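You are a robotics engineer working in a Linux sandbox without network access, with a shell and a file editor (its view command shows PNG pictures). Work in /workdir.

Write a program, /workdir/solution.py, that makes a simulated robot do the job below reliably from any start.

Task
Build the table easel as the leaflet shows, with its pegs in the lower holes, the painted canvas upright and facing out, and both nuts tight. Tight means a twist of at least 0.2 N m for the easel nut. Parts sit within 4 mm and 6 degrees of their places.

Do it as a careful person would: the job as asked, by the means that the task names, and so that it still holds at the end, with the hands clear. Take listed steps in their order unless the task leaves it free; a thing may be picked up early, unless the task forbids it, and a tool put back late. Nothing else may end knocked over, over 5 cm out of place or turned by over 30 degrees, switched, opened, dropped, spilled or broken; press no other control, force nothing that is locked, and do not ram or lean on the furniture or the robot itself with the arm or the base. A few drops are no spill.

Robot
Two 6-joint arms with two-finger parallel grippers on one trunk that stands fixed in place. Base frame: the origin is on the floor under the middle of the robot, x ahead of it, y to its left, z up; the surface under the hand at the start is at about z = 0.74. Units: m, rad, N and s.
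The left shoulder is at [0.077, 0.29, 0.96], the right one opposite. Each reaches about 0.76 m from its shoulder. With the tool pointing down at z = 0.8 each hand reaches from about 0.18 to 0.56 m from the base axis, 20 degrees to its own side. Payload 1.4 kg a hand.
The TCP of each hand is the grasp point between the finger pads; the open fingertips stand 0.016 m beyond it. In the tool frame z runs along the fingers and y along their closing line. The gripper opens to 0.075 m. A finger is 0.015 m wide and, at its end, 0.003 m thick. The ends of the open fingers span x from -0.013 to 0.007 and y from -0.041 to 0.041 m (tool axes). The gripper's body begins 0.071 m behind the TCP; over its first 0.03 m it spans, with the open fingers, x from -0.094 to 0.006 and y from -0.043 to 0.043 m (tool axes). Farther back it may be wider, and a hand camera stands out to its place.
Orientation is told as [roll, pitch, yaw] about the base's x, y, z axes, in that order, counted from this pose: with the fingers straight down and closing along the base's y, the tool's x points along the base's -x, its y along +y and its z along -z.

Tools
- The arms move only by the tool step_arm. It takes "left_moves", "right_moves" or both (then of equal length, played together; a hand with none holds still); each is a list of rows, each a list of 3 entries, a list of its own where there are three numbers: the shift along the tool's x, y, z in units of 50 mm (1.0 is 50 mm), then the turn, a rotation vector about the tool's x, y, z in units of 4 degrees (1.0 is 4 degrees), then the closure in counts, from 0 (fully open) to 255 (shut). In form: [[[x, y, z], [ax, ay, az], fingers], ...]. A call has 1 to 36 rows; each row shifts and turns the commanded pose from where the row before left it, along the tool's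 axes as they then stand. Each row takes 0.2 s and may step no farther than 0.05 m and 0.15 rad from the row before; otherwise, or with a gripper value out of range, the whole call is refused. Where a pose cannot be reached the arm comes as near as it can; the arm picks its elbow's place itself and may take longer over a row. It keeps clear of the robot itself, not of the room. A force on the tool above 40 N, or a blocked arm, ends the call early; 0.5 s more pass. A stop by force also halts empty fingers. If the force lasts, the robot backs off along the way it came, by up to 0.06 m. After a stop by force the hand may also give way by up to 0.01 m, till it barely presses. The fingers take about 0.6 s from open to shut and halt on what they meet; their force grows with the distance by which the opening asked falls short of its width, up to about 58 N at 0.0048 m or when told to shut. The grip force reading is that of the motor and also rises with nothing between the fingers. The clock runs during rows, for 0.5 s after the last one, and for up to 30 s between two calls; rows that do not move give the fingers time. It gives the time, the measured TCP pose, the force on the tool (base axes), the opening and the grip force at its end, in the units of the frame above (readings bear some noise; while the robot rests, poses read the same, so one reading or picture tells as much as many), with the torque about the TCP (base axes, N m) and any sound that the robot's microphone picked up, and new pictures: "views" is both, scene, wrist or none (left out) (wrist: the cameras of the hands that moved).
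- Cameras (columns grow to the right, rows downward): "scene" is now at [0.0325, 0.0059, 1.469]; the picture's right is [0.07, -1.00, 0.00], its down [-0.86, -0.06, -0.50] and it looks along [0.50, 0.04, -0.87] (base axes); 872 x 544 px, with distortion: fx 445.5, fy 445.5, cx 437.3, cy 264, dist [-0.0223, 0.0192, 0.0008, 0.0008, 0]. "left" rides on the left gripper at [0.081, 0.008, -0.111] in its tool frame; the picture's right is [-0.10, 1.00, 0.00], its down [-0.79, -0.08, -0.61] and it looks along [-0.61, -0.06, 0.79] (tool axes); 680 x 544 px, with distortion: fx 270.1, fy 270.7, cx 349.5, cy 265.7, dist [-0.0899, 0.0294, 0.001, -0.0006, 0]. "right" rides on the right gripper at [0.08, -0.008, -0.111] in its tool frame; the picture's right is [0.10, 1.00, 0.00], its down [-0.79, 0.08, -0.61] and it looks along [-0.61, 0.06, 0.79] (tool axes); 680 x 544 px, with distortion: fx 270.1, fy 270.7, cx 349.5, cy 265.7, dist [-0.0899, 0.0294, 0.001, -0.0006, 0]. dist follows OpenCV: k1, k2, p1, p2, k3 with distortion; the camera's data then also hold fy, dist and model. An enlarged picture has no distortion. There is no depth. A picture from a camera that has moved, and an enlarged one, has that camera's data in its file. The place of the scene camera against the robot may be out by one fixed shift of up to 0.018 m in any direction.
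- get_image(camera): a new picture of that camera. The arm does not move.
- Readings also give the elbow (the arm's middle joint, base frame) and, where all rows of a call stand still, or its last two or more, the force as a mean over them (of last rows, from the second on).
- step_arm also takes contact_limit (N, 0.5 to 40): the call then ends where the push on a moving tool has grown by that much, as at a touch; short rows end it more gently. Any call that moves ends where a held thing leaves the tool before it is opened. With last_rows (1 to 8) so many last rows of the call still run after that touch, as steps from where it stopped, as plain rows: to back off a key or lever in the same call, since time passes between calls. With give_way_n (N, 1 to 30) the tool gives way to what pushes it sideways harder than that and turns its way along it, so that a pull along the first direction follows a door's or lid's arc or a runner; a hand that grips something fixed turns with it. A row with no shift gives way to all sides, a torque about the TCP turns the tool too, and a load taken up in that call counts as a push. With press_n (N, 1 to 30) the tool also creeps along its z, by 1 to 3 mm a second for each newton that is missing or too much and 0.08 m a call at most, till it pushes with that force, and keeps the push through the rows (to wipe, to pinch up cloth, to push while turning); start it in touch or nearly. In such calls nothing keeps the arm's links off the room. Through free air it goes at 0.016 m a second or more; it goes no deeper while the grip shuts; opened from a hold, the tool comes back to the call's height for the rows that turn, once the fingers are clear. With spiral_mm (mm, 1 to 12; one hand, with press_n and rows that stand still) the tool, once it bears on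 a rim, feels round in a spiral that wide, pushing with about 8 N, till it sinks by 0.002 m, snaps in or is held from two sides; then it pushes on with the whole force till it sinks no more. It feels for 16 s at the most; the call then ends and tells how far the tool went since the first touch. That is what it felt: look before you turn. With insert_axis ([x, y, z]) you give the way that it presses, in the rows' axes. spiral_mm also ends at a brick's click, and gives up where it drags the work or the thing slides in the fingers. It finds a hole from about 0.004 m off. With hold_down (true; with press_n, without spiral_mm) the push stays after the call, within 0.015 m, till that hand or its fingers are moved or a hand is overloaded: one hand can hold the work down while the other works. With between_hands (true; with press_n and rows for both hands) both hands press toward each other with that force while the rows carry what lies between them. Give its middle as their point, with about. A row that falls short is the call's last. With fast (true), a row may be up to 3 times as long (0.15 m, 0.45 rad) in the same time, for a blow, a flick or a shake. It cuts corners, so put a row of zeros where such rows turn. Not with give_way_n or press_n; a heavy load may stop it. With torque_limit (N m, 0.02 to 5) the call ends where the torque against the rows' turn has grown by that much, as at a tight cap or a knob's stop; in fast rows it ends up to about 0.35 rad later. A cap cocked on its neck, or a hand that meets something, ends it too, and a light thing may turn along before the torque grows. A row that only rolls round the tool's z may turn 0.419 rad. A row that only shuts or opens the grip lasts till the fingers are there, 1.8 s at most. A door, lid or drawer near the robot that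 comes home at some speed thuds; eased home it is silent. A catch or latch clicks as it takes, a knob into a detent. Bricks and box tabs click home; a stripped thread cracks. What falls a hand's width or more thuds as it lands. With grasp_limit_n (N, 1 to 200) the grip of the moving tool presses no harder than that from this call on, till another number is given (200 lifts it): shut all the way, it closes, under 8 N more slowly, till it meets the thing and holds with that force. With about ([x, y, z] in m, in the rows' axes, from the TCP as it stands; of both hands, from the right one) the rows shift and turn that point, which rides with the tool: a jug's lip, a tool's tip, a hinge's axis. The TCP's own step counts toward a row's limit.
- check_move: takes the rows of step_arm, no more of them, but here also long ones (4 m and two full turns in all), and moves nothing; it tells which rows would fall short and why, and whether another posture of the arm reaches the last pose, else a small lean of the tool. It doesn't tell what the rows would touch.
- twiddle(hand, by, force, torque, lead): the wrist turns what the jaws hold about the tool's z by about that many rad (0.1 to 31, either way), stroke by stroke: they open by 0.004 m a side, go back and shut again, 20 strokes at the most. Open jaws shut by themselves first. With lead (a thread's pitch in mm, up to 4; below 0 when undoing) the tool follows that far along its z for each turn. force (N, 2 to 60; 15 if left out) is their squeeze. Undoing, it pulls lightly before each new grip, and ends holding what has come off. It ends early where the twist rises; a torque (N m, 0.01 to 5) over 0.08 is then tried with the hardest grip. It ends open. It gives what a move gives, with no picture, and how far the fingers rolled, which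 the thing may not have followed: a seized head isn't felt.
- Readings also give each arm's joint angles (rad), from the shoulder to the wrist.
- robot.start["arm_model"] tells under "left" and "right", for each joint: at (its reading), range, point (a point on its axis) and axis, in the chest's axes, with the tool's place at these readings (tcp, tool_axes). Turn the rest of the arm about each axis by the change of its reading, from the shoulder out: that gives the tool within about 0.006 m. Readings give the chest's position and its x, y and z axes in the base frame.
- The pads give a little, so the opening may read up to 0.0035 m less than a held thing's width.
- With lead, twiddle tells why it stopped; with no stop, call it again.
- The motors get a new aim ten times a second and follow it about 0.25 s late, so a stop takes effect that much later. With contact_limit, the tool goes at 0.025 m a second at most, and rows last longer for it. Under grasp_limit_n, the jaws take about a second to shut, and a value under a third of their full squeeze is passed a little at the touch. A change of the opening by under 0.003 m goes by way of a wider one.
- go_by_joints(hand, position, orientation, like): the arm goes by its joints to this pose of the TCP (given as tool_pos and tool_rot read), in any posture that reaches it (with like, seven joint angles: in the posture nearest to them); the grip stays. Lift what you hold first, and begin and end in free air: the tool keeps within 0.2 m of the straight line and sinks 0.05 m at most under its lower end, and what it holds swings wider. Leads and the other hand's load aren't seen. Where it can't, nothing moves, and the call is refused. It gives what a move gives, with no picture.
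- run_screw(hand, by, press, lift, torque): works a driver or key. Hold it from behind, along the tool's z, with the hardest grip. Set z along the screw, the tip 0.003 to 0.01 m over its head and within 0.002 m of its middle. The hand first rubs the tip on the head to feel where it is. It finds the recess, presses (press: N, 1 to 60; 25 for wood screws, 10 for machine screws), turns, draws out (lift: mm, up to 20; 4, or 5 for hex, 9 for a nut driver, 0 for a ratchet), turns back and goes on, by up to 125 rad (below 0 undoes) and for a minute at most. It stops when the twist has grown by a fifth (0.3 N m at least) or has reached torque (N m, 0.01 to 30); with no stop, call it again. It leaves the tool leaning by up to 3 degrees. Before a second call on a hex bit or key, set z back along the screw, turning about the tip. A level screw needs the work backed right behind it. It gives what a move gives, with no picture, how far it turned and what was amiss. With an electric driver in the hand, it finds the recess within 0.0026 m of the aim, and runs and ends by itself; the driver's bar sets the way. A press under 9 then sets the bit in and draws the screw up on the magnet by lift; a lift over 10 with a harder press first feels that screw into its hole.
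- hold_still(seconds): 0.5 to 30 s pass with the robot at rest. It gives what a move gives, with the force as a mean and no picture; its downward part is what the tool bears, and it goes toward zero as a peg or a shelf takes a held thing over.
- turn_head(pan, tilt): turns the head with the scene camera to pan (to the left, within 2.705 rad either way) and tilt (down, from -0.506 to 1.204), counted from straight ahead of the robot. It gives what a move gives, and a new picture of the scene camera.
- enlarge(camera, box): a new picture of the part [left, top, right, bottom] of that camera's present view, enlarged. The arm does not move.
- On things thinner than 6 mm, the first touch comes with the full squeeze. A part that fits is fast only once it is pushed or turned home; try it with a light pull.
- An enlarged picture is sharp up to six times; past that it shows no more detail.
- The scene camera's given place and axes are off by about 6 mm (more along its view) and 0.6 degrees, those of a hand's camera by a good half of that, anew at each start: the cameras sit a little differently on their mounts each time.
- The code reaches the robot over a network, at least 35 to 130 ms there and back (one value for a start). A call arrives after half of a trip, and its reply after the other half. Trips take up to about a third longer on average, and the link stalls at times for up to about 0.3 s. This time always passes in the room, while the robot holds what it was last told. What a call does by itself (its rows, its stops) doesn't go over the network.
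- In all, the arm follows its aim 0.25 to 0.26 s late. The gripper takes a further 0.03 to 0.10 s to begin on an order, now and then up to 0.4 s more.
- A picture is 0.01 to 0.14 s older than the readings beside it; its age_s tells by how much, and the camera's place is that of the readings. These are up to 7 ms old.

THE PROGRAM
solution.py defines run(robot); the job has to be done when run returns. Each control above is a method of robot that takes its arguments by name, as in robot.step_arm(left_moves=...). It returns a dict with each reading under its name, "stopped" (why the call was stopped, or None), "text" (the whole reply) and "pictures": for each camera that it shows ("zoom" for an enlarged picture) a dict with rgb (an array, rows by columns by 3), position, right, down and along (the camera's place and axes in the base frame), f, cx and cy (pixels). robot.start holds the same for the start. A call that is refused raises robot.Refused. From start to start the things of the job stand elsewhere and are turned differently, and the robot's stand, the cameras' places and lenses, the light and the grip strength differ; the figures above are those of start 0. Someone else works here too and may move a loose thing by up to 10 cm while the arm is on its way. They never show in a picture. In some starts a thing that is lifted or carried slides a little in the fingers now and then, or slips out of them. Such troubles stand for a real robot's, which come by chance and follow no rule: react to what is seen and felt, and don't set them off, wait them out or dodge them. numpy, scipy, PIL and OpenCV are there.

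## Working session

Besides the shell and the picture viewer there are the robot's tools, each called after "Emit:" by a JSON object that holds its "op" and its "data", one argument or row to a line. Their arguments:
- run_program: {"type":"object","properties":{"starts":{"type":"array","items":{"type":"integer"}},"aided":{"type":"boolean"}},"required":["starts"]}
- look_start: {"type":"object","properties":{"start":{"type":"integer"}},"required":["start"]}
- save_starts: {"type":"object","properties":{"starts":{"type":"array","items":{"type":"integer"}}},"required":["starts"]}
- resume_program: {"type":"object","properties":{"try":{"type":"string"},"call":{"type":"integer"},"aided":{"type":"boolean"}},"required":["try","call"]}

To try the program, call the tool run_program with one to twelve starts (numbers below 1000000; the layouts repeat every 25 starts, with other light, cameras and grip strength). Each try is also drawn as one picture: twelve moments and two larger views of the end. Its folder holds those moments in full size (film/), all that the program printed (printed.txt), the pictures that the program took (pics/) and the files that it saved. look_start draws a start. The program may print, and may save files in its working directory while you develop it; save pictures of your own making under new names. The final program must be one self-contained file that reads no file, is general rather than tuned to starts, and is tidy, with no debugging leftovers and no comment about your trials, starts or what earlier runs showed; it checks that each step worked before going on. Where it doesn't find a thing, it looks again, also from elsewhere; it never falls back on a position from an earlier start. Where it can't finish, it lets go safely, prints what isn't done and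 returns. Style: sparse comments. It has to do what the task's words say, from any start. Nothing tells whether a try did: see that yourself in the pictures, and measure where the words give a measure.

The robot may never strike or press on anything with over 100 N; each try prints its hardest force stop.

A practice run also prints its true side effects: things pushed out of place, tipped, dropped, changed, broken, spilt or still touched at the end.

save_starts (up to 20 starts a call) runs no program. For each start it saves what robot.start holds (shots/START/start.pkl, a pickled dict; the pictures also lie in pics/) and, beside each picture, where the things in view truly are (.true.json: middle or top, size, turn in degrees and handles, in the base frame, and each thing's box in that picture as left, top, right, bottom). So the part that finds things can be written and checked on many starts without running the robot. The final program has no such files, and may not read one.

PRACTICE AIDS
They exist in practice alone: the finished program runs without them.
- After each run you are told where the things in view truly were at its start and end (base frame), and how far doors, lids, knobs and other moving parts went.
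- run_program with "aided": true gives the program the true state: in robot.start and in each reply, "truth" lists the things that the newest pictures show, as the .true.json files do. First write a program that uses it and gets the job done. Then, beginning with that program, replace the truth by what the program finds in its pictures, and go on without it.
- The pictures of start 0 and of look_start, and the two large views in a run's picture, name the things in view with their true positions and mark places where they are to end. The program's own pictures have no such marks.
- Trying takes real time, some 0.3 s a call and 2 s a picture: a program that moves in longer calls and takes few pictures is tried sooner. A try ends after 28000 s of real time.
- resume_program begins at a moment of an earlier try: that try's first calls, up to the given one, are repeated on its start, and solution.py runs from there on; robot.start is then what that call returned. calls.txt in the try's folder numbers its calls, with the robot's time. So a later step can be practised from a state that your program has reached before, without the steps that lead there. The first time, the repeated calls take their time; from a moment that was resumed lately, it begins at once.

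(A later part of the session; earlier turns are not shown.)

```bash
cd /workdir/dev; cat plan.py
```

```text
import copy
import heapq
import itertools
from bench import *

FINGERTIP = (-0.003, 0, 0.016)
PADDING = np.r_[np.tile((0.016 - FINGER[:, 2]) * 0.035, 2), np.full(len(PALM), 0.004)]
NEVER = math.inf
PLATE = (SAME, Shape([(-300, 170, -431, 431, 788, 860)]))


class Grasp:
    """A tool pose T in a part's frame that has the point (mm) between the pads, depth mm along the fingers."""

    def __init__(self, point, close, down, tilt, width, cost=0., depth=16., spare=14.):
        R = np.array([np.cross(close, down), close, down]).T @ ry(math.radians(tilt))
        self.T = pose(R, np.array(point) / 1000 - R @ (FINGERTIP[0], 0, depth / 1000))
        self.width, self.open, self.cost = width / 1000, (width + spare * (width > 0)) / 1000, cost + (tilt / 60) ** 2
        self.final, self.skew, self.slant = self, 0., 0.

    def aslant(self, axis, degrees):
        """This grasp leant about a bar's length, the lower fingertip as high as before; good for a short carry."""
        other = copy.copy(self)
        other.final, other.slant = other, abs(math.radians(degrees))
        tip = shift(*apply(self.T, FINGERTIP))
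        other.T = shift(z=0.3 * self.width * other.slant) @ tip @ pose(rot(math.radians(degrees) * axis)) @ inv(tip) @ self.T
        other.cost = self.cost + 5 * other.slant
        return other

    def askew(self, pivot, turn, wider):
        """This grasp turned about a point (mm): a pinch that lines the part up with the pads once it is free."""
        other = copy.copy(self)
        other.skew = math.radians(np.linalg.norm(turn))
        other.T = mm(*pivot) @ pose(rot(np.radians(turn))) @ inv(mm(*pivot)) @ self.T
        other.open, other.cost = self.open + wider / 1000, self.cost + 3 * other.skew
        return other


def from_above(spots, close, width, low, tilts=(0, 15, 30, 40, 50, 60)):
    return [Grasp((x, y, low + 7 * abs(math.sin(math.radians(a)))), c * close, -EZ, a, width, cost)
            for x, y, cost in spots for c in (1, -1) for a in sorted({s * a for a in tilts for s in (1, -1)})]


def both_sides(spots, y=0.):
    return list(dict.fromkeys((s * x, y, cost) for x, cost in spots for s in (1, -1)))


GRASPS = {
    'rail': from_above(both_sides([(0, 0), (28, 0.2), (88, 0.8)]), EY, 30, 4),
    'foot': from_above([(0, 30, 0), (0, -30, 0.8), (0, -52, 1.2), (0, 96, 0.6)], EX, 32, 4),
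    'ledge': from_above(both_sides([(0, 0), (30, 0.2), (55, 0.4), (68, 0.5), (79, 0.6), (89, 0.8)], -9), EY, 46, 2.5, (0, 15, 30, 40, 46, 53, 60)),
    'head': from_above(both_sides([(0, 0), (25, 0.2), (50, 0.5), (74, 0.9)], -8), EY, 44, 4.5),
    'nut': [g for a in np.arange(0, 3.1, np.pi / 12) for g in from_above([(0, 0, 0)], rz(a) @ EY, 25.7, 3.5, (0, 12, 24, 36, 46, 53))],
    'upright': [Grasp((0, 0, z), c * EX, d * EY, a, 18, abs(z - 95) / 100, 7) for z in (75, 95, 120, 145) for c in (1, -1) for d in (1, -1)
                for a in range(-40, 41, 10)]
    + [Grasp((0, 0, z), c * EX, d * EY, 0, 18, 1.5, 12.5) for z in (75, 110, 145) for c in (1, -1) for d in (1, -1)],
    'peg': from_above([(0, -10, 0), (0, -13, 0.2)], EX, 13, -3.2, (0, 15, 25, 35, 42, 50)),
    'canvas': [Grasp((x, 0, 114), c * EY, -EZ, a, 14, abs(x) / 100, 8, 10) for x in (-84, -30, -15, 0, 15, 30, 84) for c in (1, -1)
               for a in range(-70, 71, 10)],
}
ASLANT = {kind: [g.aslant(axis, s * a) for g in GRASPS[kind] for a in angles for s in (1, -1)]
          for kind, axis, angles in (('rail', EX, (8, 15)), ('foot', EY, (8, 15)), ('ledge', EX, (5, 9)), ('head', EX, (7, 13)))}
PRESSES = [g for a in np.arange(0, 3.1, np.pi / 6)
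           for g in from_above([(0, 60.8, 0), (0, 40, 0.1), (0, 24, 0.3), (0, 92, 0.7), (0, -45, 0.5)], rz(a) @ EY, 0, 18, (0, 15, 30, 45))]
PINCHES = {g: [g.askew((0, 0, 117), b * EX, 8 + b * 0.35) for b in (8, 16, 24, 32, 38, 44, 50)] for g in GRASPS['canvas']}


class Room:
    """What an arm has to keep clear of: solids and, if given, the other arm's balls."""

    def __init__(self, arm, solids, other=None):
        self.arm, self.solids, self.other = arm, list(solids), other

    def gap(self, q, opening, load=None, limit=0.04):
        """The least distance of the arm, and of the balls that it carries, from the room and from itself."""
        arm, own = self.arm, hand_balls(opening)
        own[:, 3] += PADDING
        own = own if load is None else np.vstack([own, load])
        hand = moved(arm.pose(q), own)
        links = moved(arm.base.T, link_balls(arm.side, q)) + (0, 0, 0, 0.006)
        balls = np.vstack([hand, links])
        least = ball_gap(hand, links[:12], clearance(balls, self.solids, limit))
        if hand[:, 0].min() < 0.26:
            least = clearance(np.vstack([moved(fk(arm.side, q - arm.zero.q), own), links[10:]]), [PLATE], least, 0)
        return least if self.other is None else ball_gap(balls, self.other, least + 0.008) - 0.008

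    def cost(self, T, opening, load=None, least=0.0012):
        """How awkward a tool pose is."""
        q = self.arm.solve(T, 0.035)
        if q is None:
            return NEVER
        gap = self.gap(q, opening, load, 0.004)
        if gap < least:
            return NEVER
        margin = min((q - LOW).min(), (HIGH - q).min(), (q[2] + 1.33) * 0.4)
        return 0.04 / margin + max(0, 0.003 - gap) * 300

    def way_out(self, T, opening, load=None, far=0.045, ways=None):
        """A pose that the tool can back off to in a straight line, or None."""
        for way in ways or (unit(EZ - T[:3, 2]), EZ, -T[:3, 2], unit(0.4 * EZ - T[:3, 2] * (1, 1, 0))):
            if all(self.cost(shift(*way * far * k) @ T, opening, load, least) < NEVER for k, least in ((1, 0.0035), (0.6, 0.001), (0.3, 0.001))):
                return shift(*way * far) @ T
        return None

    def route(self, start, goal, opening, load=None):
        """Joint angles that lead from start to goal with room to spare, or None."""
        ends = [(q, self.gap(q, opening, load)) for q in (start, goal)]
        for room, tries in ((0.028, 60), (0.016, 200), (0.009, 500)):
            def spare(q):
                need = min([room] + [g - max(0.001, 0.3 * g) + 140 * room ** 2 * np.abs(q - end) @ LEVER for end, g in ends])
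                return self.gap(q, opening, load, 0.07) - need

            if found := self.explore(start, goal, spare, tries):
                return found
        return None

    def explore(self, start, goal, spare, tries):
        """Grows a tree of moves from either end, first straight back and up, till the two meet."""
        def free(a, b):
            length, at = np.abs(b - a) @ LEVER, 0.
            while at < length:
                room = spare(a + (b - a) * at / length)
                if room < 0:
                    return False
                at += max(room, 0.004) + 0.004
            return True

        if free(start, goal):
            return [start, goal]
        rng = np.random.default_rng(tries)
        trees = [[(start, None)], [(goal, None)]]
        low, high = np.maximum(LOW + 0.1, (-1.7, -0.9, -1.2, -2.6, -9, -9)), np.minimum(HIGH - 0.1, (1.7, 1.2, 9, 9, 9, 9))
        for k in range(tries):
            grown, other = trees[k % 2], trees[1 - k % 2]
            near = grown[-1] if k < 16 else grown[rng.integers(len(grown))]
            T = self.arm.pose(near[0])
            if k < 16 or k % 8 < 2:
                aim = self.arm.solve(shift(*0.05 * unit(EZ - T[:3, 2] + rng.normal(0, 0.4, 3))) @ T)
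            else:
                aim = near[0] + rng.normal(0, 0.25, 6) + (0, -0.25, 0, 0, 0, 0) if k % 8 < 6 else rng.uniform(low, high)
            if aim is None:
                continue
            aim = np.clip(aim, np.minimum(low, grown[0][0]), np.maximum(high, grown[0][0]))
            near = min(grown, key=lambda n: np.abs(n[0] - aim) @ LEVER)
            aim = near[0] + (aim - near[0]) * min(1, 0.3 / (np.abs(aim - near[0]) @ LEVER + 1e-9))
            if spare(aim) < 0 or not free(near[0], aim):
                continue
            grown.append((aim, near))
            meet = min(other, key=lambda n: np.abs(n[0] - aim) @ LEVER)
            if all(spare(aim + (meet[0] - aim) * t) > 0 for t in (0.5, 0.25, 0.75)) and free(aim, meet[0]):
                halves = [[], []]
                for half, node in ((halves[k % 2], grown[-1]), (halves[1 - k % 2], meet)):
                    while node:
                        half.append(node[0])
                        node = node[1]
                return self.shortened(halves[0][::-1] + halves[1], free)
        return None

    @staticmethod
    def shortened(path, free):
        for _ in range(3):
            dense = [q for a, b in zip(path, path[1:]) for q in (a, (2 * a + b) / 3, (a + 2 * b) / 3)] + path[-1:]
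            path, k = dense[:1], 0
            while k < len(dense) - 1:
                k = next((j for j in range(len(dense) - 1, k + 1, -1) if free(dense[k], dense[j])), k + 1)
                path.append(dense[k])
            path = path[::-1]
        return path[::-1]


def carried(kind, T):
    """The balls of a part that the tool holds at T in the part's frame."""
    return moved(inv(T), SKIN[kind])


FEET = [mm(x, -60.8) for x in (60, -60)]
FLOOR = SOCKET @ mm(z=4.6)
MIDDLE = mm(0, -60.8) @ FLOOR
TILT = 0.075
HALF_TURN = pose(rz(np.pi))


class Slot:
    """A part's place T in the easel's frame, the slots that it goes on, and the shifts (mm, own axes) by which it comes there.

    The part meets them at its point key, mouth mm before it is home."""

    def __init__(self, kind, T, shifts, on=(), key=(0, 0, 0), mouth=0., span=0.1, turns=(SAME,)):
        self.kind, self.T, self.shifts, self.on, self.turns, self.part = kind, T, [mm(*s) for s in shifts], on, turns, None
        self.key, self.mouth, self.span = mm(*key) @ pose(rx(np.pi / 2 * (kind == 'peg'))), mouth / 1000, span

    def cost(self, room, easel, T, opening):
        """How awkward it is to put the part in with the tool at T in its frame."""
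        W = easel @ self.T
        far = -math.copysign(0.06, T[0, 3])
        tilted = [shift(far, 0, self.mouth + 0.004) @ pose(ry(math.copysign(TILT, far))) @ shift(-far)] * (len(self.on) == 2)
        if any(room.arm.solve(W @ s @ T, 0.035) is None for s in self.shifts + tilted + [SAME]):
            return NEVER
        room = Room(room.arm, room.solids + [(W, SHAPES[self.kind])], room.other)
        cost = room.cost(W @ T, opening)
        if cost == NEVER or room.way_out(W @ T, opening, far=0.03) is None:
            return NEVER
        room.solids.pop()
        return max([cost] + [room.cost(W @ s @ T, opening - 0.008) for s in self.shifts])

    def best_turn(self, room, easel, T, opening):
        return min(self.turns, key=lambda turn: self.cost(room, easel, turn @ T, opening))


class Thread(Slot):
    """A nut's place, which the tool has to be able to turn around."""

    def arc(self, room, W, T, opening):
        """The angles about the axis of W, from high to low, between which the tool can turn at T in that frame."""
        step = math.radians(10)
        fine = [all(room.cost(W @ mm(z=z) @ pose(rz(k * step)) @ T, opening, least=0.002) < NEVER for z in (12, 0)) for k in range(36)]
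        run, best = 0, (0, 0)
        for k, ok in enumerate(fine + fine):
            run = (run + 1) * ok
            best = max(best, (min(run, 21), k))
        return best[1] * step, (best[1] - max(0, best[0] - 1)) * step

    def cost(self, room, easel, T, opening):
        high, low = self.arc(room, easel @ self.T, T, opening)
        return 4 / (high - low) if high - low > 0.8 else NEVER

    def best_turn(self, room, easel, T, opening):
        return pose(rz(self.arc(room, easel @ self.T, T, opening)[0] - 0.1))


def easel_slots():
    """The steps of the leaflet."""
    either, rolls = (SAME, HALF_TURN), [pose(ry(a)) for a in np.radians(np.arange(-75, 46, 15))]
    rail = Slot('rail', SAME, [(0, 0, 30)], turns=either)
    feet = [Slot('foot', T, [(0, 0, 36), (0, 0, 18)], [rail], (0, 60.8, 9), 9, 0.11) for T in FEET]
    uprights = [Slot('upright', f.T @ FLOOR, [(0, 0, 48), (0, 0, 25)], [f], (0, 0, 0), 27.7, 0.1, either) for f in feet]
    pegs = [Slot('peg', u.T @ mm(0, -6, 62), [(0, -32, 0), (0, -14, 0)], [u], (0, 12, 0), 13, 0.07, rolls) for u in uprights]
    ledge = Slot('ledge', MIDDLE @ mm(z=68.5), [(0, 0, z) for z in (178, 150, 120, 90, 60, 30)], uprights, (0, 0, 0), 143.8, 0.17)
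    canvas = Slot('canvas', MIDDLE @ mm(0, -13, 82.5), [(0, -16, 24), (0, -6, 12)], [ledge], (0, 0, 0), 8, 0.2)
    head = Slot('head', MIDDLE @ mm(z=212.3), [(0, 0, 40), (0, 0, 18)], uprights, (0, 0, 0), 20.7, 0.16)
    nuts = [Thread('nut', u.T @ mm(z=226.4), [(0, 0, 26)], [u], (0, 0, 0), 6.6, 0.07) for u in uprights]
    return [rail, *feet, *uprights, *pegs, ledge, canvas, head, *nuts]


SITE = Shape([(-118, 118, -143, 68, 0, 60)])
RESTING = {'head': mm(z=2.6) @ pose(rx(-0.2)), 'peg': mm(z=6.5), 'upright': mm(z=6) @ LYING}


DRAGS = {'rail': [(88, 0, 18), (-88, 0, 18)], 'foot': [(0, -53, 18), (0, 100, 18)], 'ledge': [(87, -7, 13.8), (-87, -7, 13.8)],
         'head': [(74, -8, 13.8), (-74, -8, 13.8)], 'nut': [(0, 0, 14)]}


def fingertip(arm, at, slant):
    """The pose in which shut fingers, slanted away from the shoulder, touch a point from above."""
    swing, pitch, roll = slant
    R = rz(math.atan2(at[1] - 0.3 * arm.side, at[0] - 0.06) + swing) @ ry(-pitch) @ rz(roll) @ DOWN
    tips = moved(pose(R), hand_balls(0)[:2 * len(FINGER)])
    tips = tips[:, :3] - np.outer(tips[:, 3], EZ)
    return pose(R, at - tips[tips[:, 2].argmin()])


def trailed(W, shape, spot, step):
    """A part's pose after a spot on it has been drawn a short way, its far end trailing."""
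    at = apply(W, spot)
    bar = (at - apply(W, shape.centre))[:2] * 2.3
    turn = (bar[0] * step[1] - bar[1] * step[0]) / (bar @ bar) if bar @ bar > 0.002 else 0
    return shift(*at + step) @ pose(rz(turn)) @ shift(*-at) @ W


def cover(T, points):
    """The chart's cells under the outline of some points."""
    hull = cv2.convexHull(((apply(T, points)[:, :2] - Chart.LOW) / Chart.CELL)[:, ::-1].astype(np.int32))
    return cv2.fillConvexPoly(np.zeros(Chart.SIZE, np.uint8), hull, 1) > 0


def depth(mask):
    return cv2.distanceTransform(mask.astype(np.uint8), cv2.DIST_L2, 3) * Chart.CELL


class Planner(Bench):
    """Chooses the easel's site, grasps, and places to put things down."""

    def __init__(self, robot):
        super().__init__(robot)
        self.slots, self.site, self.failures, self.moves = easel_slots(), None, collections.Counter(), collections.Counter()

    @property
    def easel(self):
        return self.slots[0].part.world if self.slots[0].part else self.site

    def solids(self, but=()):
        return [t.solid for t in self.things if t not in but] + self.fixtures

    def room(self, arm, but=()):
        return Room(arm, self.solids(list(but) + [arm.held]), self.other(arm).balls())

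    def loose(self, kind=None):
        built = [s.part for s in self.slots] + self.boards
        return [t for t in self.things if t not in built and kind in (None, t.kind)]

    def built_before(self, slot, easel):
        solids = [(easel @ s.T, SHAPES[s.kind]) for s in self.slots[:self.slots.index(slot)]]
        return solids + [t.solid for t in self.boards + self.loose('canvas') * (slot.kind != 'canvas')] + self.fixtures

    def endings(self, slot, easel, beside=()):
        """The cost of putting a slot's part in, for each arm and grasp that can."""
        found = {}
        for arm in self.arms:
            room = Room(arm, self.built_before(slot, easel) + [t.solid for t in beside])
            costs = {}
            for grasp in GRASPS[slot.kind]:
                key = round(grasp.T[2, 0], 3) if slot.kind == 'nut' else grasp
                if key not in costs:
                    costs[key] = min(slot.cost(room, easel, turn @ grasp.T, grasp.open - 0.004) for turn in slot.turns)
                if costs[key] < NEVER:
                    found[arm, grasp] = costs[key] + grasp.cost
        return found

    def holds(self, kind, W, pairs, but=(), enough=999, more=()):
        """The cost of taking a part from W, or of putting it there, for those of the arms and grasps that can."""
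        found, around = {}, self.solids(but) + list(more)
        for arm in self.arms:
            grasps = [g for a, final in pairs if a is arm for g in [final] + PINCHES.get(final, [])]
            tools = W @ np.reshape([g.T for g in grasps], (-1, 4, 4))
            room = Room(arm, around + [(W, SHAPES[kind])])
            for k in np.flatnonzero((strain(arm.side, inv(arm.base.T) @ tools, 0.02) < NEVER) & (tools[:, 2, 2] < -0.2)):
                grasp, T = grasps[k], tools[k]
                cost = room.cost(T, grasp.open)
                if cost < NEVER and room.way_out(T, grasp.open) is not None and self.lift(Room(arm, around), kind, W, grasp) is not None:
                    found[arm, grasp] = cost + grasp.cost - grasp.final.cost + self.failures[arm, grasp.final]
                    if len(found) >= enough:
                        return found
        return found

    @staticmethod
    def lift(room, kind, W, grasp):
        """Where the tool can go with a part that it has gripped at W, or None."""
        T = W @ grasp.T
        if kind == 'canvas':
            return next((up for up in [shift(z=0.042) @ T] if room.cost(up, grasp.width) < NEVER), None)
        for way in (EZ, unit(2 * EZ - T[:3, 2] * (1, 1, 0)), unit(EZ - 2 * T[:3, 2] * (1, 1, 0))):
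            if all(room.cost(shift(*way * far) @ T, grasp.width, carried(kind, grasp.T), least) < NEVER
                   for far, least in ((0.035, 0.003), (0.018, -0.002))):
                return shift(*way * 0.035) @ T
        return None

    def levels(self):
        """The heights of the table and of the boards, each with the distance of the chart's cells from its rim."""
        on_boards = [cover(b.world, b.shape.points) for b in self.boards]
        X = self.table.place(np.indices(Chart.SIZE).transpose(1, 2, 0))
        table = self.clear & ~on_boards[0] & ~on_boards[1] & (X[..., 0] > self.edge + 0.012)
        return [(TABLE, depth(table))] + [(TABLE + 0.006, depth(on)) for on in on_boards]

    def choose_site(self):
        """A place on the bare table where one arm has the easel's back and the other its front within easy reach."""
        inside, best = self.levels()[0][1], (NEVER, None)
        soles = np.vstack([apply(T, SKIN['foot'][::4, :3]) for T in FEET] + [SKIN['rail'][::4, :3] * 0.9])
        for turn, x, y in itertools.product(range(0, 36, 5), np.arange(0.41, 0.56, 0.01), np.arange(-0.12, 0.18, 0.01)):
            site = pose(rz(math.radians(turn)), (x, y, TABLE))
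            room = inside[self.table.cells(apply(site, soles))].min()
            cost = ((x - 0.435) / 0.04) ** 2 + ((y - 0.11) / 0.09) ** 2 + ((turn - 14 - 100 * y) / 9) ** 2
            cost += 0.04 / (min(room, 0.035) + 1e-4) + 100 * (room < 0.012)
            if cost < best[0]:
                best = min(best, (cost + 0.5 * len(self.blockers(site)), site), key=lambda b: b[0])
        return best[1]

    def places(self, part, outside):
        """Poses at which a part would lie flat and free, each with the room around it; outside the site, or else near it."""
        shape, chart = part.shape, self.table
        taken = cover(self.easel, SITE.points) & outside
        for thing in self.things:
            for hull in thing.shape.hulls[thing in self.boards:] if thing is not part else ():
                taken |= cover(thing.world, hull)
        rest = RESTING.get(part.kind, SAME)
        rest = shift(*-apply(rest, shape.centre) * (1, 1, 0)) @ rest
        outline = apply(rest, SKIN[part.kind][::3, :3])
        grid = np.stack(np.meshgrid(np.arange(0.24, 0.67, 0.01), np.arange(-0.58, 0.6, 0.01), [0]), -1).reshape(-1, 3)
        apart, found = depth(~taken), []
        for z, inside in self.levels():
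            spots = grid[np.minimum(inside, apart)[chart.cells(grid)] > 0.016]
            spots = spots[outside | (np.linalg.norm((spots - self.easel[:3, 3])[:, :2], axis=1) < 0.2)]
            for yaw in np.radians(np.arange(0, 360, 15)) if len(spots) else ():
                at = chart.cells(spots[:, None] + outline @ rz(yaw).T)
                room = np.minimum(inside[at].min(1) + 0.004, apart[at].min(1))
                found += [(r, pose(rz(yaw), p + z * EZ) @ rest) for p, r in zip(spots, room) if r > 0.01]
        return list({(*np.round(W[:2, 3] / 0.03), round(yaw_of(W), 1)): (room, W) for room, W in sorted(found, key=lambda f: f[0])}.values())

    def stopover(self, part, starts, endings):
        """The cheapest way from a start to an ending by one or two places to put the part down: its cost and first leg; or None."""
        places = self.places(part, True) if starts else []
        if not places:
            return None
        outside, places = len(places), places + self.places(part, False)
        banned = np.where((np.arange(len(places)) < outside) | (not self.to_come(part)), 0, NEVER).astype(np.float32)
        grasps = list(dict.fromkeys(GRASPS[part.kind] + [grasp for _, grasp in starts]))
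        pairs, tools = list(itertools.product(self.arms, grasps)), np.array([grasp.T for grasp in grasps])
        link = np.array([np.concatenate([strain(a.side, inv(a.base.T) @ W @ tools) for a in self.arms]) for _, W in places], np.float32)
        lying = np.array([1.2 + 0.008 / room + np.linalg.norm(W[:3, 3] - part.world[:3, 3]) for room, W in places], np.float32)
        first, last = (np.array([costs.get(pair, NEVER) for pair in pairs], np.float32) for costs in (starts, endings))
        own = np.array([grasp.cost + self.failures[arm, grasp] for arm, grasp in pairs], np.float32)
        later, sound = self.to_come(part), set()
        for stops in (1, 2):
            for _ in range(250):
                value, hops = last + own * 0.01, []
                for hop in range(stops):
                    useful = np.flatnonzero(value < NEVER)
                    onward = np.c_[link[:, useful] + value[useful], np.full(len(link), NEVER, np.float32)]
                    there = link + (lying + (0 if hop else banned) + onward.min(1) + 1.5 / ((onward < NEVER).sum(1, dtype=np.float32) + 0.1))[:, None]
                    hops.append((there.argmin(0), np.r_[useful, 0][onward.argmin(1)]))
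                    value = there.min(0) + own
                k = (value + first).argmin()
                cost, legs = value[k] + first[k], []
                if cost == NEVER:
                    break
                for place_for, pair_for in hops[::-1]:
                    legs += [(place_for[k], k), (place_for[k], pair_for[place_for[k]])]
                    k = legs[-1][1]
                for leg in set(legs) - sound:
                    if self.holds(part.kind, places[leg[0]][1], [pairs[leg[1]]], [part], more=later if leg[0] < outside else ()):
                        sound.add(leg)
                    else:
                        link[leg] = NEVER
                        lying[leg[0]] += 0.25
                        own[leg[1]] += 0.05
                if sound >= set(legs):
                    return cost, *pairs[legs[0][1]], places[legs[0][0]][1]
        return None

    def meeting(self, part, starts, endings):
        """The cheapest way from a start to an ending by a hand-over: its cost, the giver, both grasps and the part's pose; or None."""
        spots = np.random.default_rng(0).uniform((0.26, -0.25, 0.79, -2.4, -0.4), (0.5, 0.2, 1.0, -0.7, 0.4), (400, 5))
        poses = np.array([pose(rz(yaw) @ rx(lean), (x, y, z)) for x, y, z, yaw, lean in spots])
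        around, options = self.solids([part]), []
        poses = poses[[clearance(moved(W, SKIN[part.kind]), around) > 0.03 for W in poses]]
        for (giver, first), (taker, last) in itertools.product(sorted(starts, key=starts.get)[:60], endings):
            if taker is not giver and ball_gap(moved(first.final.T, hand_balls(0.03)), moved(last.T, hand_balls(0.04)), 0.04) > 0.03:
                strains = sum(strain(a.side, inv(a.base.T) @ poses @ g.T, 0.15) for a, g in ((giver, first.final), (taker, last)))
                cost = starts[giver, first] + first.final.cost + endings[taker, last] + self.failures[taker, last] + 1
                options += [(cost + strains[k], giver, first, last, poses[k]) for k in np.argsort(strains)[:12] if strains[k] < NEVER]
        for cost, giver, first, last, W in sorted(options, key=lambda o: o[0])[:400]:
            taker, q = self.other(giver), giver.solve(W @ first.final.T)
            if q is None or Room(giver, around).gap(q, 0.03) < 0.02:
                continue
            room = Room(taker, around + [(W, part.shape)], giver.balls(q, 0.03))
            if room.cost(W @ last.T, last.open) < NEVER and room.way_out(W @ last.T, last.open, far=0.06) is not None:
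                if Room(giver, room.solids, taker.balls(taker.solve(W @ last.T), 0.03)).way_out(W @ first.final.T, 0.03) is not None:
                    return cost, giver, first, last, W
        return None

    def to_come(self, part):
        """The parts of the easel that will stand by the time this part is wanted."""
        slot = self.slot_for(part)
        return [(self.easel @ s.T, SHAPES[s.kind]) for s in self.slots[:self.slots.index(slot)] if s.part is None]

    def slot_for(self, part):
        return next(s for s in self.slots if s.kind == part.kind and s.part is None)

    def starts(self, part, W=None, enough=999, more=()):
        """The grasps in which a part can be taken where it lies; aslant only where few others can."""
        found = {}
        for grasps in (GRASPS[part.kind], ASLANT.get(part.kind, [])):
            if len(found) < min(enough, 4):
                found |= self.holds(part.kind, part.world if W is None else W, [(a, g) for a in self.arms for g in grasps], [part], enough, more)
        return found

    def drag_way(self, part):
        """An arm, and the tool poses and part poses along which a fingertip draws a part to where it can be gripped; or None."""
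        around, skin = self.solids([part]), SKIN[part.kind] + (0, 0, 0.003, 0)
        least = min(0.002, clearance(moved(part.world, skin), around) - 0.001)
        inside = depth(self.clear | (depth(~cover(part.world, part.shape.points)) < 0.012))
        slants = np.radians(list(itertools.product((0, 15, -15, 30, -30, 45, -45), (30, 42, 52, 60, 66), (0, 50, -50, 90, -90))))
        steps = 0.02 * np.array([rz(a) @ EX for a in np.arange(12) * np.pi / 6])
        queue, done, order = [], set(), itertools.count()

        def cost(arm, W, spot, slant):
            return Room(arm, around + [(W, part.shape)]).cost(fingertip(arm, apply(W, spot) + 0.006 * EZ, slant), 0)

        for arm, spot in itertools.product(self.arms, np.array(DRAGS.get(part.kind, [])) / 1000):
            costs = np.array([cost(arm, part.world, spot, s) + 0.3 * s[1] for s in slants])
            for k in np.argsort(costs)[:5]:
                start = fingertip(arm, apply(part.world, spot) + 0.006 * EZ, slants[k])
                if costs[k] < NEVER and Room(arm, self.solids()).way_out(start, 0) is not None:
                    heapq.heappush(queue, (0.02 * costs[k], next(order), 0.02 * costs[k], arm, spot, k, [part.world]))
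        while queue and len(done) < 900:
            _, _, far, arm, spot, k, way = heapq.heappop(queue)
            W, at = way[-1], apply(way[-1], spot)
            cell = (arm, *spot, *np.round(at[:2] / 0.018), round(yaw_of(W) / 0.2))
            if cell in done or cost(arm, W, spot, slants[k]) == NEVER:
                continue
            done.add(cell)
            turned = [shift(*at) @ pose(rz(a)) @ shift(*-at) @ W for a in (0, 0.12, -0.12)]
            if len(way) > 2 and all(len(self.starts(part, T, 3)) > 2 for T in turned + way[-2:-1]):
                return arm, [fingertip(arm, apply(T, spot), slants[k]) for T in way], way
            for step in steps:
                T = trailed(trailed(W, part.shape, spot, step / 2), part.shape, spot, step / 2)
                balls = moved(T, skin)
                room = clearance(balls, around, 0.012)
                if room > least and inside[self.table.cells(balls)].min() > 0.004:
                    more = far + 0.032 - room + (0.4 * np.linalg.norm(apply(way[-2], spot) - at + step) if len(way) > 1 else 0)
                    more += 8 * max(0, (apply(W, part.shape.centre) - at) @ step)
                    ahead = math.hypot(*(at + step - (0.4, 0.1 * arm.side, 0))[:2])
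                    heapq.heappush(queue, (more + 0.8 * ahead, next(order), more, arm, spot, k, way + [T]))
        return None

    def blockers(self, easel):
        return [t for t in self.loose() if t.kind != 'rail' and clearance(moved(t.world, SKIN[t.kind]) + (0, 0, 0.01, 0), [(easel, SITE)]) < 0]
```

```bash
cd /workdir/dev; sed -n 303,324p job.py; cat bench.py arm.py
```

```text
            self.let_go(arm, 0.008)
            self.shaken()
            self.belief.attach(part, parent.part)
            if slot.kind == 'upright':
                part.T = part.T @ mm(z=14) @ pose(rx(-0.018)) @ mm(z=-14)
            fit = self.glance(arm, part).get(part)
            if not (fit and fit.good):
                self.belief.loosen(part, spread(3, 3), part.world @ shift(*part.shape.centre))
                if not self.watch([arm, None], [part] + [s.part for s in slot.on], part.world, 1.3 * slot.span)[0] >= {part}:
                    self.belief.attach(part, None)
                    self.unsure = True
                    raise Trouble('the %s has not stayed in its place' % part.kind)
            place = self.aim() @ inv(self.key)
            miss = offset(place, part.world)
            self.note('placed', miss)
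            if last or (np.abs(miss[:3]).max() < 0.0024 and np.abs(miss[3:] * (1, part.kind != 'peg', 1)).max() < 0.08):
                break
            self.seize(arm, part, grasp)
            self.lay_canvas(arm, slot) if slot.kind == 'canvas' else self.home(arm, 5)
        self.unsteady()
        slot.part = part
        self.belief.insist(part, parent.part, inv(parent.part.world) @ place, PLAYS[slot.kind])
import collections
from arm import *
from find import *

KIT = ['rail', 'foot', 'foot', 'upright', 'upright', 'peg', 'peg', 'ledge', 'canvas', 'head', 'nut', 'nut']
CANVAS_STAND = mm(0, 118, 6)
TRUNK = (SAME, Shape([(-200, 70, -130, 130, 700, 1600)]))


class Bench:
    """The robot, its cameras and what is known of the things on the table."""

    def __init__(self, robot):
        self.robot, self.belief, self.deadline = robot, Belief(), 3000
        self.things, self.fixtures, self.boards, self.head = [], [TRUNK], [], None
        self.arms = [Arm(self, name, robot.start) for name in ('left', 'right')]
        self.lenses = {name: {k: v for k, v in p.items() if k != 'rgb'} | {'size': np.array(p['rgb'].shape[1::-1])}
                       for name, p in robot.start['pictures'].items()}

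    def call(self, control, **arguments):
        try:
            reply = getattr(self.robot, control)(**arguments)
        except self.robot.Refused as refusal:
            raise Refusal(refusal)
        if 'left_tool_pos' in reply:
            for arm in self.arms:
                arm.take(reply)
        if reply.get('time_s', 0) > self.deadline:
            raise Overtime('it has taken too long')
        return reply

    def other(self, arm):
        return self.arms[arm is self.arms[0]]

    def add(self, kind, T, cov):
        self.things.append(self.belief.add(Frame(T, None, kind), cov))
        return self.things[-1]

    def shoot(self, arm=None, at=None, zoom=1.):
        """A view from an arm's camera or the head's, enlarged around a point if there is one."""
        eye, name = (arm.camera, arm.name) if arm else (self.head, 'scene')
        if at is None:
            return View(self.call('get_image', camera=name)['pictures'][name], eye)
        x = apply(inv(eye.world), at)
        return View(self.enlarged(name, x[:2] / x[2], zoom), eye)

    def enlarged(self, name, slope, zoom):
        lens = self.lenses[name]
        r2, half = min(slope @ slope, 1.5), lens['size'] / zoom / 2
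        u = slope * (1 + lens['dist'][0] * r2 + lens['dist'][1] * r2 * r2) * lens['f'] + (lens['cx'], lens['cy'])
        u = np.clip(u, half, lens['size'] - half)
        return self.call('enlarge', camera=name, box=[int(k) for k in np.r_[u - half, u + half]])['pictures']['zoom']

    def screens(self, but=()):
        return [t.solid for t in self.things if t not in but] + [(SAME, Balls(a.balls())) for a in self.arms]

    @staticmethod
    def blur(view, W, P, rough=False):
        """The error that a look at the points P leaves, however well the edges fit, for their frame W."""
        centre = P.mean(0)
        ray = centre - apply(inv(W), view.eye)
        floor = spread(0.08 + 0.3 * np.linalg.norm(ray), 0.12) + rough * spread(2, 0.4)
        extent = np.cov(P.T) + 1e-6 * np.eye(3)
        floor[3:, 3:] += 0.00011 ** 2 * np.linalg.inv(np.trace(extent) * np.eye(3) - extent)
        floor[:3, :3] += np.outer(ray, ray) * (0.002 + 0.00012 / (0.001 + P.std(0).max())) ** 2
        return adjoint(shift(*centre)) @ floor @ adjoint(shift(*centre)).T

    def sight(self, view, group, least=0.72, rough=False):
        """Fits things that move together to a view and, if they are seen there, learns from it."""
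        root = group[0]
        W = root.world
        cov = self.belief.doubt(root, view.frame) + self.blur(view, W, root.shape.P, rough)
        fit = search(view, W, cov, [(inv(W) @ t.world, t.shape) for t in group], self.screens(group))
        fit.good = fit.count >= 14 and fit.quality > least and fit.cost < 22
        if fit.good:
            self.belief.measure(root, view.frame, inv(view.T) @ fit.W, fit.seen, self.blur(view, W, fit.trace.P, rough))
        self.trace(view, group, fit)
        return fit

    def ground(self, thing):
        """Takes in that a thing rests on what is under it."""
        balls, under = moved(thing.world, SKIN[thing.kind]), [t.solid for t in self.things if t is not thing]
        lifts = np.arange(0.012, -0.012, -0.0005)
        k = next((k for k, dz in enumerate(lifts) if clearance(balls + (0, 0, dz, 0), under) < -0.0007), 0)
        if k:
            M = adjoint(inv(thing.world) @ shift(*thing.middle))
            self.belief.insist(thing, None, shift(z=lifts[k - 1]) @ thing.world, M @ spread((300, 300, 1), 300) @ M.T)

    def trace(self, view, group, fit):
        pass

    def note(self, *words):
        pass

    def showing(self, view, things):
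        seen = [view.project(apply(t.world, SKIN[t.kind][:, :3])) for t in things]
        return [t for t, (u, z) in zip(things, seen) if (view.inside(u) & (z > 0.02)).mean() > 0.2]

    def survey_view(self):
        zoom = 1300 / self.lenses['scene']['f']
        return View(stitch([self.enlarged('scene', np.array([u, v]), zoom) for v in (-0.17, 0.2) for u in (-0.6, 0, 0.6)]), self.head)

    def survey(self):
        """Finds the boards, what lies ready on them, the table's edge and the leaflet."""
        picture = self.call('turn_head', pan=0, tilt=0.95)['pictures']['scene']
        self.head = self.belief.add(Frame(camera_pose(picture)), spread(9, 0.5))
        view = self.survey_view()
        chart = Chart(view, TABLE + 0.006, self.screens(), [])
        X = chart.place(np.indices(Chart.SIZE).transpose(1, 2, 0))
        on_table = np.cumsum(cv2.blur(chart.bare.astype(np.float32), (301, 3)) > 0.3, 0) > 0
        for kind, side in (('upright board', 1), ('canvas board', -1)):
            vote = (chart.board + 0.6 * chart.wood) * on_table
            spots = chart.oblongs(vote, SHAPES[kind].high[0] * 2, 0.3, np.radians(np.arange(-105, -74, 2.5)), 1, X[..., 1] * side > 0.05)
            board = self.add(kind, spots[0][1], spread((9, 9, 0.1), (0.02, 0.02, 2.5)))
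            if not self.sight(view, [board], 0.55, True).good:
                raise Trouble('the %s is not to be seen' % kind)
            self.boards.append(board)
        lying = LYING @ pose(rz(np.pi)) @ mm(z=-116.5)
        ready = [('upright', 0, mm(0, y, 20) @ lying, spread((1.5, 0.3, 3), (0.2, 1, 0.5))) for y in (-125, -75)]
        ready += [('peg', 1, mm(x, -108.5, 12.5), spread((1, 2, 0.4), (1, 1, 2))) for x in (30, 85)]
        ready += [('canvas', 1, CANVAS_STAND, spread((2, 1, 0.3), (1.5, 0.3, 0.7)))]
        for kind, k, T, cov in ready:
            thing = self.add(kind, SAME, 0)
            self.belief.put(thing, self.boards[k], T, cov)
            self.belief.attach(thing, None)
        self.discover(view, on_table)
        for thing in self.things[2:7]:
            self.sight(view, [thing])
        chart = Chart(view, TABLE, self.screens(), [b.solid for b in self.boards])
        rows = cv2.blur((chart.bare & (chart.light > -0.3)).astype(np.float32), (1, 9))[:, 230:530] > 0.5
        self.edge = chart.place((np.percentile(rows.argmax(0), 35), 0))[0]
        clear = (chart.bare | ~chart.shown | (chart.red > 0.03) & (chart.red < 0.22) | (chart.yellow > 0.1) & (chart.red > 0))
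        tape = (chart.red < -0.3) & (chart.yellow < -0.4) & (X[..., 1] < 0)
        self.clear = cv2.medianBlur(((clear | tape) & (X[..., 0] > self.edge)).astype(np.uint8), 15) > 0
        self.table = chart
        paper = chart.shown & (chart.yellow < -0.15) & (np.abs(chart.red + 0.1) < 0.12) & (chart.light > -0.1) & (X[..., 0] > 0.6)
        paper = X[cv2.erode((paper & (np.abs(X[..., 1]) < 0.35)).astype(np.uint8), np.ones((9, 9))) > 0] * 1000
        if len(paper):
            x = np.percentile(paper[:, 0], 0.1) - 12
            self.fixtures.append((SAME, Shape([(x, x + 200, paper[:, 1].min() - 15, paper[:, 1].max() + 15, 740, 1030)])))
        self.table.view, self.on_table = None, on_table

    def missing(self):
        return list((collections.Counter(KIT) - collections.Counter(t.kind for t in self.things)).elements())

    def forget(self, thing):
        if any(arm.held is thing for arm in self.arms):
            self.belief.loosen(thing, spread(3, 2))
        elif thing.kind == 'canvas':
            self.belief.attach(thing, None)
            self.belief.loosen(thing, spread((8, 4, 1), (2, 1, 3)))
        elif thing in self.things:
            self.things.remove(thing)

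    def discover(self, view, wanted=None):
        """Looks for the missing parts anywhere in a view."""
        chart = Chart(view, TABLE + 0.016, self.screens(self.boards), [b.solid for b in self.boards])
        found = []
        for kind, fit in find_parts(chart, self.missing(), self.screens(self.boards), [t.solid for t in self.things[2:]], wanted):
            M, ray = adjoint(shift(*SHAPES[kind].centre)), unit(fit.W[:3, 3] - view.eye) @ fit.W[:3, :3]
            cov = spread(2, (5, 2, 2) if kind in BARS else 8)
            cov[:3, :3] += np.outer(ray, ray) * 0.004 ** 2
            found.append(self.add(kind, fit.W, M @ cov @ M.T))
            self.sight(view, found[-1:])
        for thing in found:
            self.ground(thing)
        self.note('found', [(t.kind, t.middle) for t in found], 'missing', self.missing())
import contextlib
from belief import *
from body import *
from vision import camera_pose

STIFFNESS = np.array([80, 80, 80, 10, 10, 10.])
FRICTION = np.array([4.0, 11.5, 8.5, 5.5, 5.5, 6.5]) / 1000
BACKLASH = np.array([2.4, 0.6, 0.2, 0.5, 1.2, 1.5]) / 1000
DROOP = np.array([0, 0.4, 0.5, 2, 1.3, 1.5]) / 1000
GIVE = np.array([0, 0.7, 0.6, 5, 7, 1]) / 1000
PLAY = np.diag((np.array([0.9, 0.7, 0.7, 1.0, 1.1, 1.5]) / 1000) ** 2)
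LINK_MASS = np.triu(np.tile([1.47, 0.98, 0.47, 0.4, 0.75], (6, 1)), -1)
MASS = {'rail': 0.06, 'foot': 0.07, 'upright': 0.03, 'peg': 0.025, 'ledge': 0.075, 'canvas': 0.1, 'head': 0.06, 'nut': 0.04}
LEVER = np.array([0.55, 0.55, 0.45, 0.3, 0.24, 0.16])
WIDEST = 0.075


def closure(opening):
    return round(255 * (1 - min(opening, WIDEST) / WIDEST))


class Trouble(Exception):
    pass


class Refusal(Trouble):
    pass


class Overtime(Exception):
    pass


class JointError(Frame):
    """What the joints' true angles have beyond their readings."""

    def __init__(self, arm, parent):
        super().__init__(np.eye(4), parent)
        self.arm, self.q = arm, np.zeros(6)

    def twists(self):
        _, P, A = chain(self.arm.side, self.arm.q)
        return adjoint(self.arm.base.T) @ np.vstack([np.cross(P, A).T, A.T])

    def bump(self, d):
        self.q = self.q + d
        self.arm.refresh()


class Arm:
    """Moves by true joint angles q; the commands make up for the readings' errors, friction and load."""

    def __init__(self, bench, name, start):
        self.bench, self.name, self.side = bench, name, SIDE[name]
        belief, shoulder = bench.belief, shift(0.06, 0.3 * self.side, 0.92)
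        self.base = belief.add(Frame(shoulder @ pose(ry(-0.013)) @ inv(shoulder)), 0)
        self.zero = belief.add(JointError(self, self.base), 0)
        self.distrust(1)
        self.tool = belief.add(JointError(self, self.zero), PLAY)
        mount = inv(read_pose(start, name)) @ camera_pose(start['pictures'][name])
        self.camera = belief.add(Frame(mount, self.tool), spread((2.5, 2.5, 3.5), 0.25))
        self.held, self.width, self.fingers, self.command = None, 0., 0, None
        self.slack, self.lag = np.zeros(6), {1: FRICTION.copy(), -1: -FRICTION}
        self.read = read_joints(start, name)
        self.take(start)

    def distrust(self, share):
        """Adds a share of the doubt that there is at first about the arm's mount and its joints' zeros."""
        self.bench.belief.loosen(self.base, share * spread((13, 6, 3), (0.25, 0.35, 0.1)), shift(0.06, 0.3 * self.side, 0.92))
        self.bench.belief.loosen(self.zero, share * np.diag(np.array([0.012, 0.008, 0.008, 0.05, 0.04, 0.05]) ** 2))

    def take(self, reply):
        T, q = read_pose(reply, self.name), read_joints(reply, self.name)
        here = fk(self.side, q)
        weight = np.repeat([4., 0.8], 3)
        J = jacobian(self.side, q) * weight[:, None]
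        miss = np.r_[T[:3, 3] - here[:3, 3], rotvec(T[:3, :3] @ here[:3, :3].T)] * weight
        q = q + np.linalg.solve(J.T @ J + np.eye(6), J.T @ miss)
        keep = np.full(6, math.exp(-np.abs(q - self.read).max() / 0.06))
        self.bench.belief.fade(self.tool, keep, PLAY)
        self.tool.q = self.tool.q * keep
        self.slack = np.clip(self.slack - (q - self.read), -BACKLASH, BACKLASH)
        self.read, self.opening = q, reply[self.name + '_gripper_width']
        self.force, self.angles = np.array(reply[self.name + '_wrist_force']), list(reply[self.name + '_joint angles'])
        self.refresh()

    def lagging(self):
        return np.zeros(6) if self.command is None else self.command - self.read + self.load(self.read) / STIFFNESS

    def bearing(self):
        """The joint torques with which the arm pushes on something."""
        lag = self.lagging()
        return STIFFNESS * (lag - np.clip(lag, -1.3 * FRICTION, 1.3 * FRICTION))

    def refresh(self):
        self.q = self.read + self.error(self.read + self.zero.q, self.bearing()) + self.slack
        self.tool.T = fk(self.side, self.q)

    def error(self, q, bearing=0.):
        T, P, A = chain(self.side, q)
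        centres = np.array([(P[1] + P[2]) / 2, (P[2] + P[3]) / 2, P[3], P[4], apply(T, (-0.04, 0, -0.1))])
        moment = LINK_MASS @ centres - LINK_MASS.sum(1)[:, None] * P
        torque = 9.81 * (A[:, 1] * moment[:, 0] - A[:, 0] * moment[:, 1]) + self.load(q) - bearing
        return self.zero.q + self.tool.q + GIVE * torque + DROOP * np.tanh(torque / 0.05)

    def torques(self, q, force, point):
        """The joint torques of a force at a point of the tool frame."""
        T, P, A = chain(self.side, q)
        return np.cross(A, apply(T, point) - P) @ force

    def load(self, q):
        if not self.held:
            return np.zeros(6)
        return self.torques(q, -9.81 * MASS[self.held.kind] * EZ, apply(self.held.T, self.held.shape.centre))

    @property
    def T(self):
        return self.tool.world

    def pose(self, q):
        return self.base.T @ fk(self.side, q)

    def solve(self, T, margin=0.03):
        q = ik(self.side, inv(self.base.T) @ T, margin)
        if q is not None and margin >= 0 and ((q - self.zero.q < LOW + margin) | (q - self.zero.q > HIGH - margin)).any():
            return None
        return q

    def balls(self, q=None, opening=None):
        q = self.q if q is None else q
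        hand = hand_balls(self.opening if opening is None else opening)
        return np.vstack([moved(self.pose(q), hand), moved(self.base.T, link_balls(self.side, q))])

    def send(self, commands, fingers=None, **options):
        """Plays joint commands as rows, and gives the last reply."""
        self.fingers = self.fingers if fingers is None else fingers
        poses = [fk(self.side, self.command)]
        for q in commands:
            T = fk(self.side, q)
            n = int(max(np.divide(gap(poses[-1], T), (0.048, 0.145)))) + 1
            poses += [fk(self.side, self.command + (q - self.command) * k / n) for k in range(1, n + 1)]
            self.command = q
        rows = [row_between(A, B, self.fingers) for A, B in zip(poses, poses[1:])]
        for k in range(0, len(rows), 36):
            try:
                reply = self.bench.call('step_arm', **{self.name + '_moves': rows[k:k + 36]}, **options)
            except Refusal:
                self.command = None
                raise
            if 'out of reach' in reply['text']:
                reply['stopped'] = reply['stopped'] or 'out of reach'
            if reply['stopped']:
                for arm in self.bench.arms:
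                    arm.command = None
                break
        return reply

    def anchor(self, again=False):
        """Makes the command known again: where the arm stands if it is lost, else where it ought to be."""
        if self.command is None or again:
            if self.command is None:
                self.command = np.clip(self.read, LOW + 0.01, HIGH - 0.01)
            T = fk(self.side, self.command)
            with contextlib.suppress(Refusal):
                self.bench.call('go_by_joints', hand=self.name, position=T[:3, 3].tolist(), orientation=euler_of(T), like=self.angles)

    def aims(self, path):
        """The commands that lead through true joint angles, and the way that each joint last went."""
        commands, way, at = [], np.zeros(6), self.q
        for q in path:
            turn = np.where(np.abs(q - at) > 0.0015, np.sign(q - at), 0)
            way, at = np.where(turn != 0, turn, way), np.where(turn != 0, q, at)
            lag = np.select([way > 0, way < 0], [self.lag[1], self.lag[-1]], (self.lag[1] + self.lag[-1]) / 2)
            slack = np.where(way != 0, -way * BACKLASH, self.slack)
            commands.append(np.clip(q - self.error(q) - slack + lag - self.load(q) / STIFFNESS, LOW + 0.005, HIGH - 0.005))
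        return commands, way

    def follow(self, path, free=True, fingers=None):
        self.anchor()
        before, start = self.read, self.q
        commands, way = self.aims(path)
        reply = self.send(commands + commands[-1:], fingers)
        self.check(reply)
        if free:
            if len(path) > 12 or (np.abs(self.lagging() - way * FRICTION) > 0.005 + FRICTION * (1.4 - np.abs(way) * 0.7)).any():
                self.anchor(True)
            lag, stuck = self.lagging(), np.abs(self.read - before) < 0.3 * np.abs(path[-1] - start)
            for sign in (1, -1):
                gain = np.where((way == sign) & (np.abs(lag - sign * FRICTION) < 0.016), 0.3 + 0.4 * stuck, 0)
                self.lag[sign] = self.lag[sign] + gain * (lag - self.lag[sign])
            self.slack = np.where((way != 0) & (np.abs(self.read - before) > 0.02), -way * BACKLASH, self.slack)
            self.refresh()

    def holding(self):
        return self.opening > self.width - 0.006

    def check(self, reply):
        if self.held and not self.holding():
            raise Trouble('the %s slipped out of the fingers' % self.held.kind)
        if reply['stopped']:
            raise Trouble('the %s arm was stopped: %s' % (self.name, reply['stopped']))
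        return reply

    def travel(self, route, fingers=None):
        path = []
        for a, b in zip(route, route[1:]):
            n = int(max(np.abs(b - a) @ LEVER / 0.045, np.abs(b - a).sum() / 0.16)) + 2
            t = np.arange(1, n + 1) / n
            path += list(a + np.outer(0.6 * t + 0.2 - 0.2 * np.cos(np.pi * t), b - a))
        self.follow(path, True, fingers)

    def steps(self, goal, speed=0.06, start=None):
        """True joint angles along a straight line to the goal pose, one for each row."""
        start = self.T if start is None else start
        far, turn = gap(start, goal)
        n = int(max(far / (0.2 * speed), turn / 0.08)) + 1
        return self.path([blend(start, goal, k / n) for k in range(1, n + 1)])

    def path(self, poses):
        path = [self.solve(T, -1) for T in poses]
        if any(q is None for q in path):
            raise Trouble('a move of the %s arm is out of reach' % self.name)
        return path

    def line(self, goal, speed=0.06, free=True):
        self.follow(self.steps(goal, speed), free)

    def settle(self, goal, mm_within, deg_within=0.8, tries=5, at=None):
        """Corrects till the point at (a pose in the tool frame) is within the limits, along its own axes, of where the goal puts it."""
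        at = np.eye(4) if at is None else at
        for _ in range(tries + 1):
            miss = offset(goal @ at, self.T @ at)
            if (np.abs(miss[:3]) * 1000 <= mm_within).all() and (np.degrees(np.abs(miss[3:])) <= deg_within).all() or _ == tries:
                return miss
            self.line(goal)

    def push(self, poses, force, point, moment=np.zeros(3)):
        """Leads the tool through poses while a point of it (tool frame) pushes with a force and twists with a moment."""
        self.anchor()
        path = self.path(poses)
        more = [(self.torques(q, force, point) + chain(self.side, q)[2] @ moment) * (1 / STIFFNESS + GIVE) for q in path]
        return self.check(self.send(np.add(self.aims(path)[0], more)))

    def rest(self):
        """The command under which the arm bears on nothing."""
        return self.read + (self.lag[1] + self.lag[-1]) / 2 - self.load(self.q) / STIFFNESS

    def grip(self, opening, force=200):
        """Opens to a width, or shuts with a force if that is 0."""
        self.anchor()
        self.send([self.rest()] * 2, closure(opening), grasp_limit_n=force)
        for _ in range(4):
            before = self.opening
            self.anchor()
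            self.send([self.command])
            if abs(self.opening - before) < 0.0004:
                break
```

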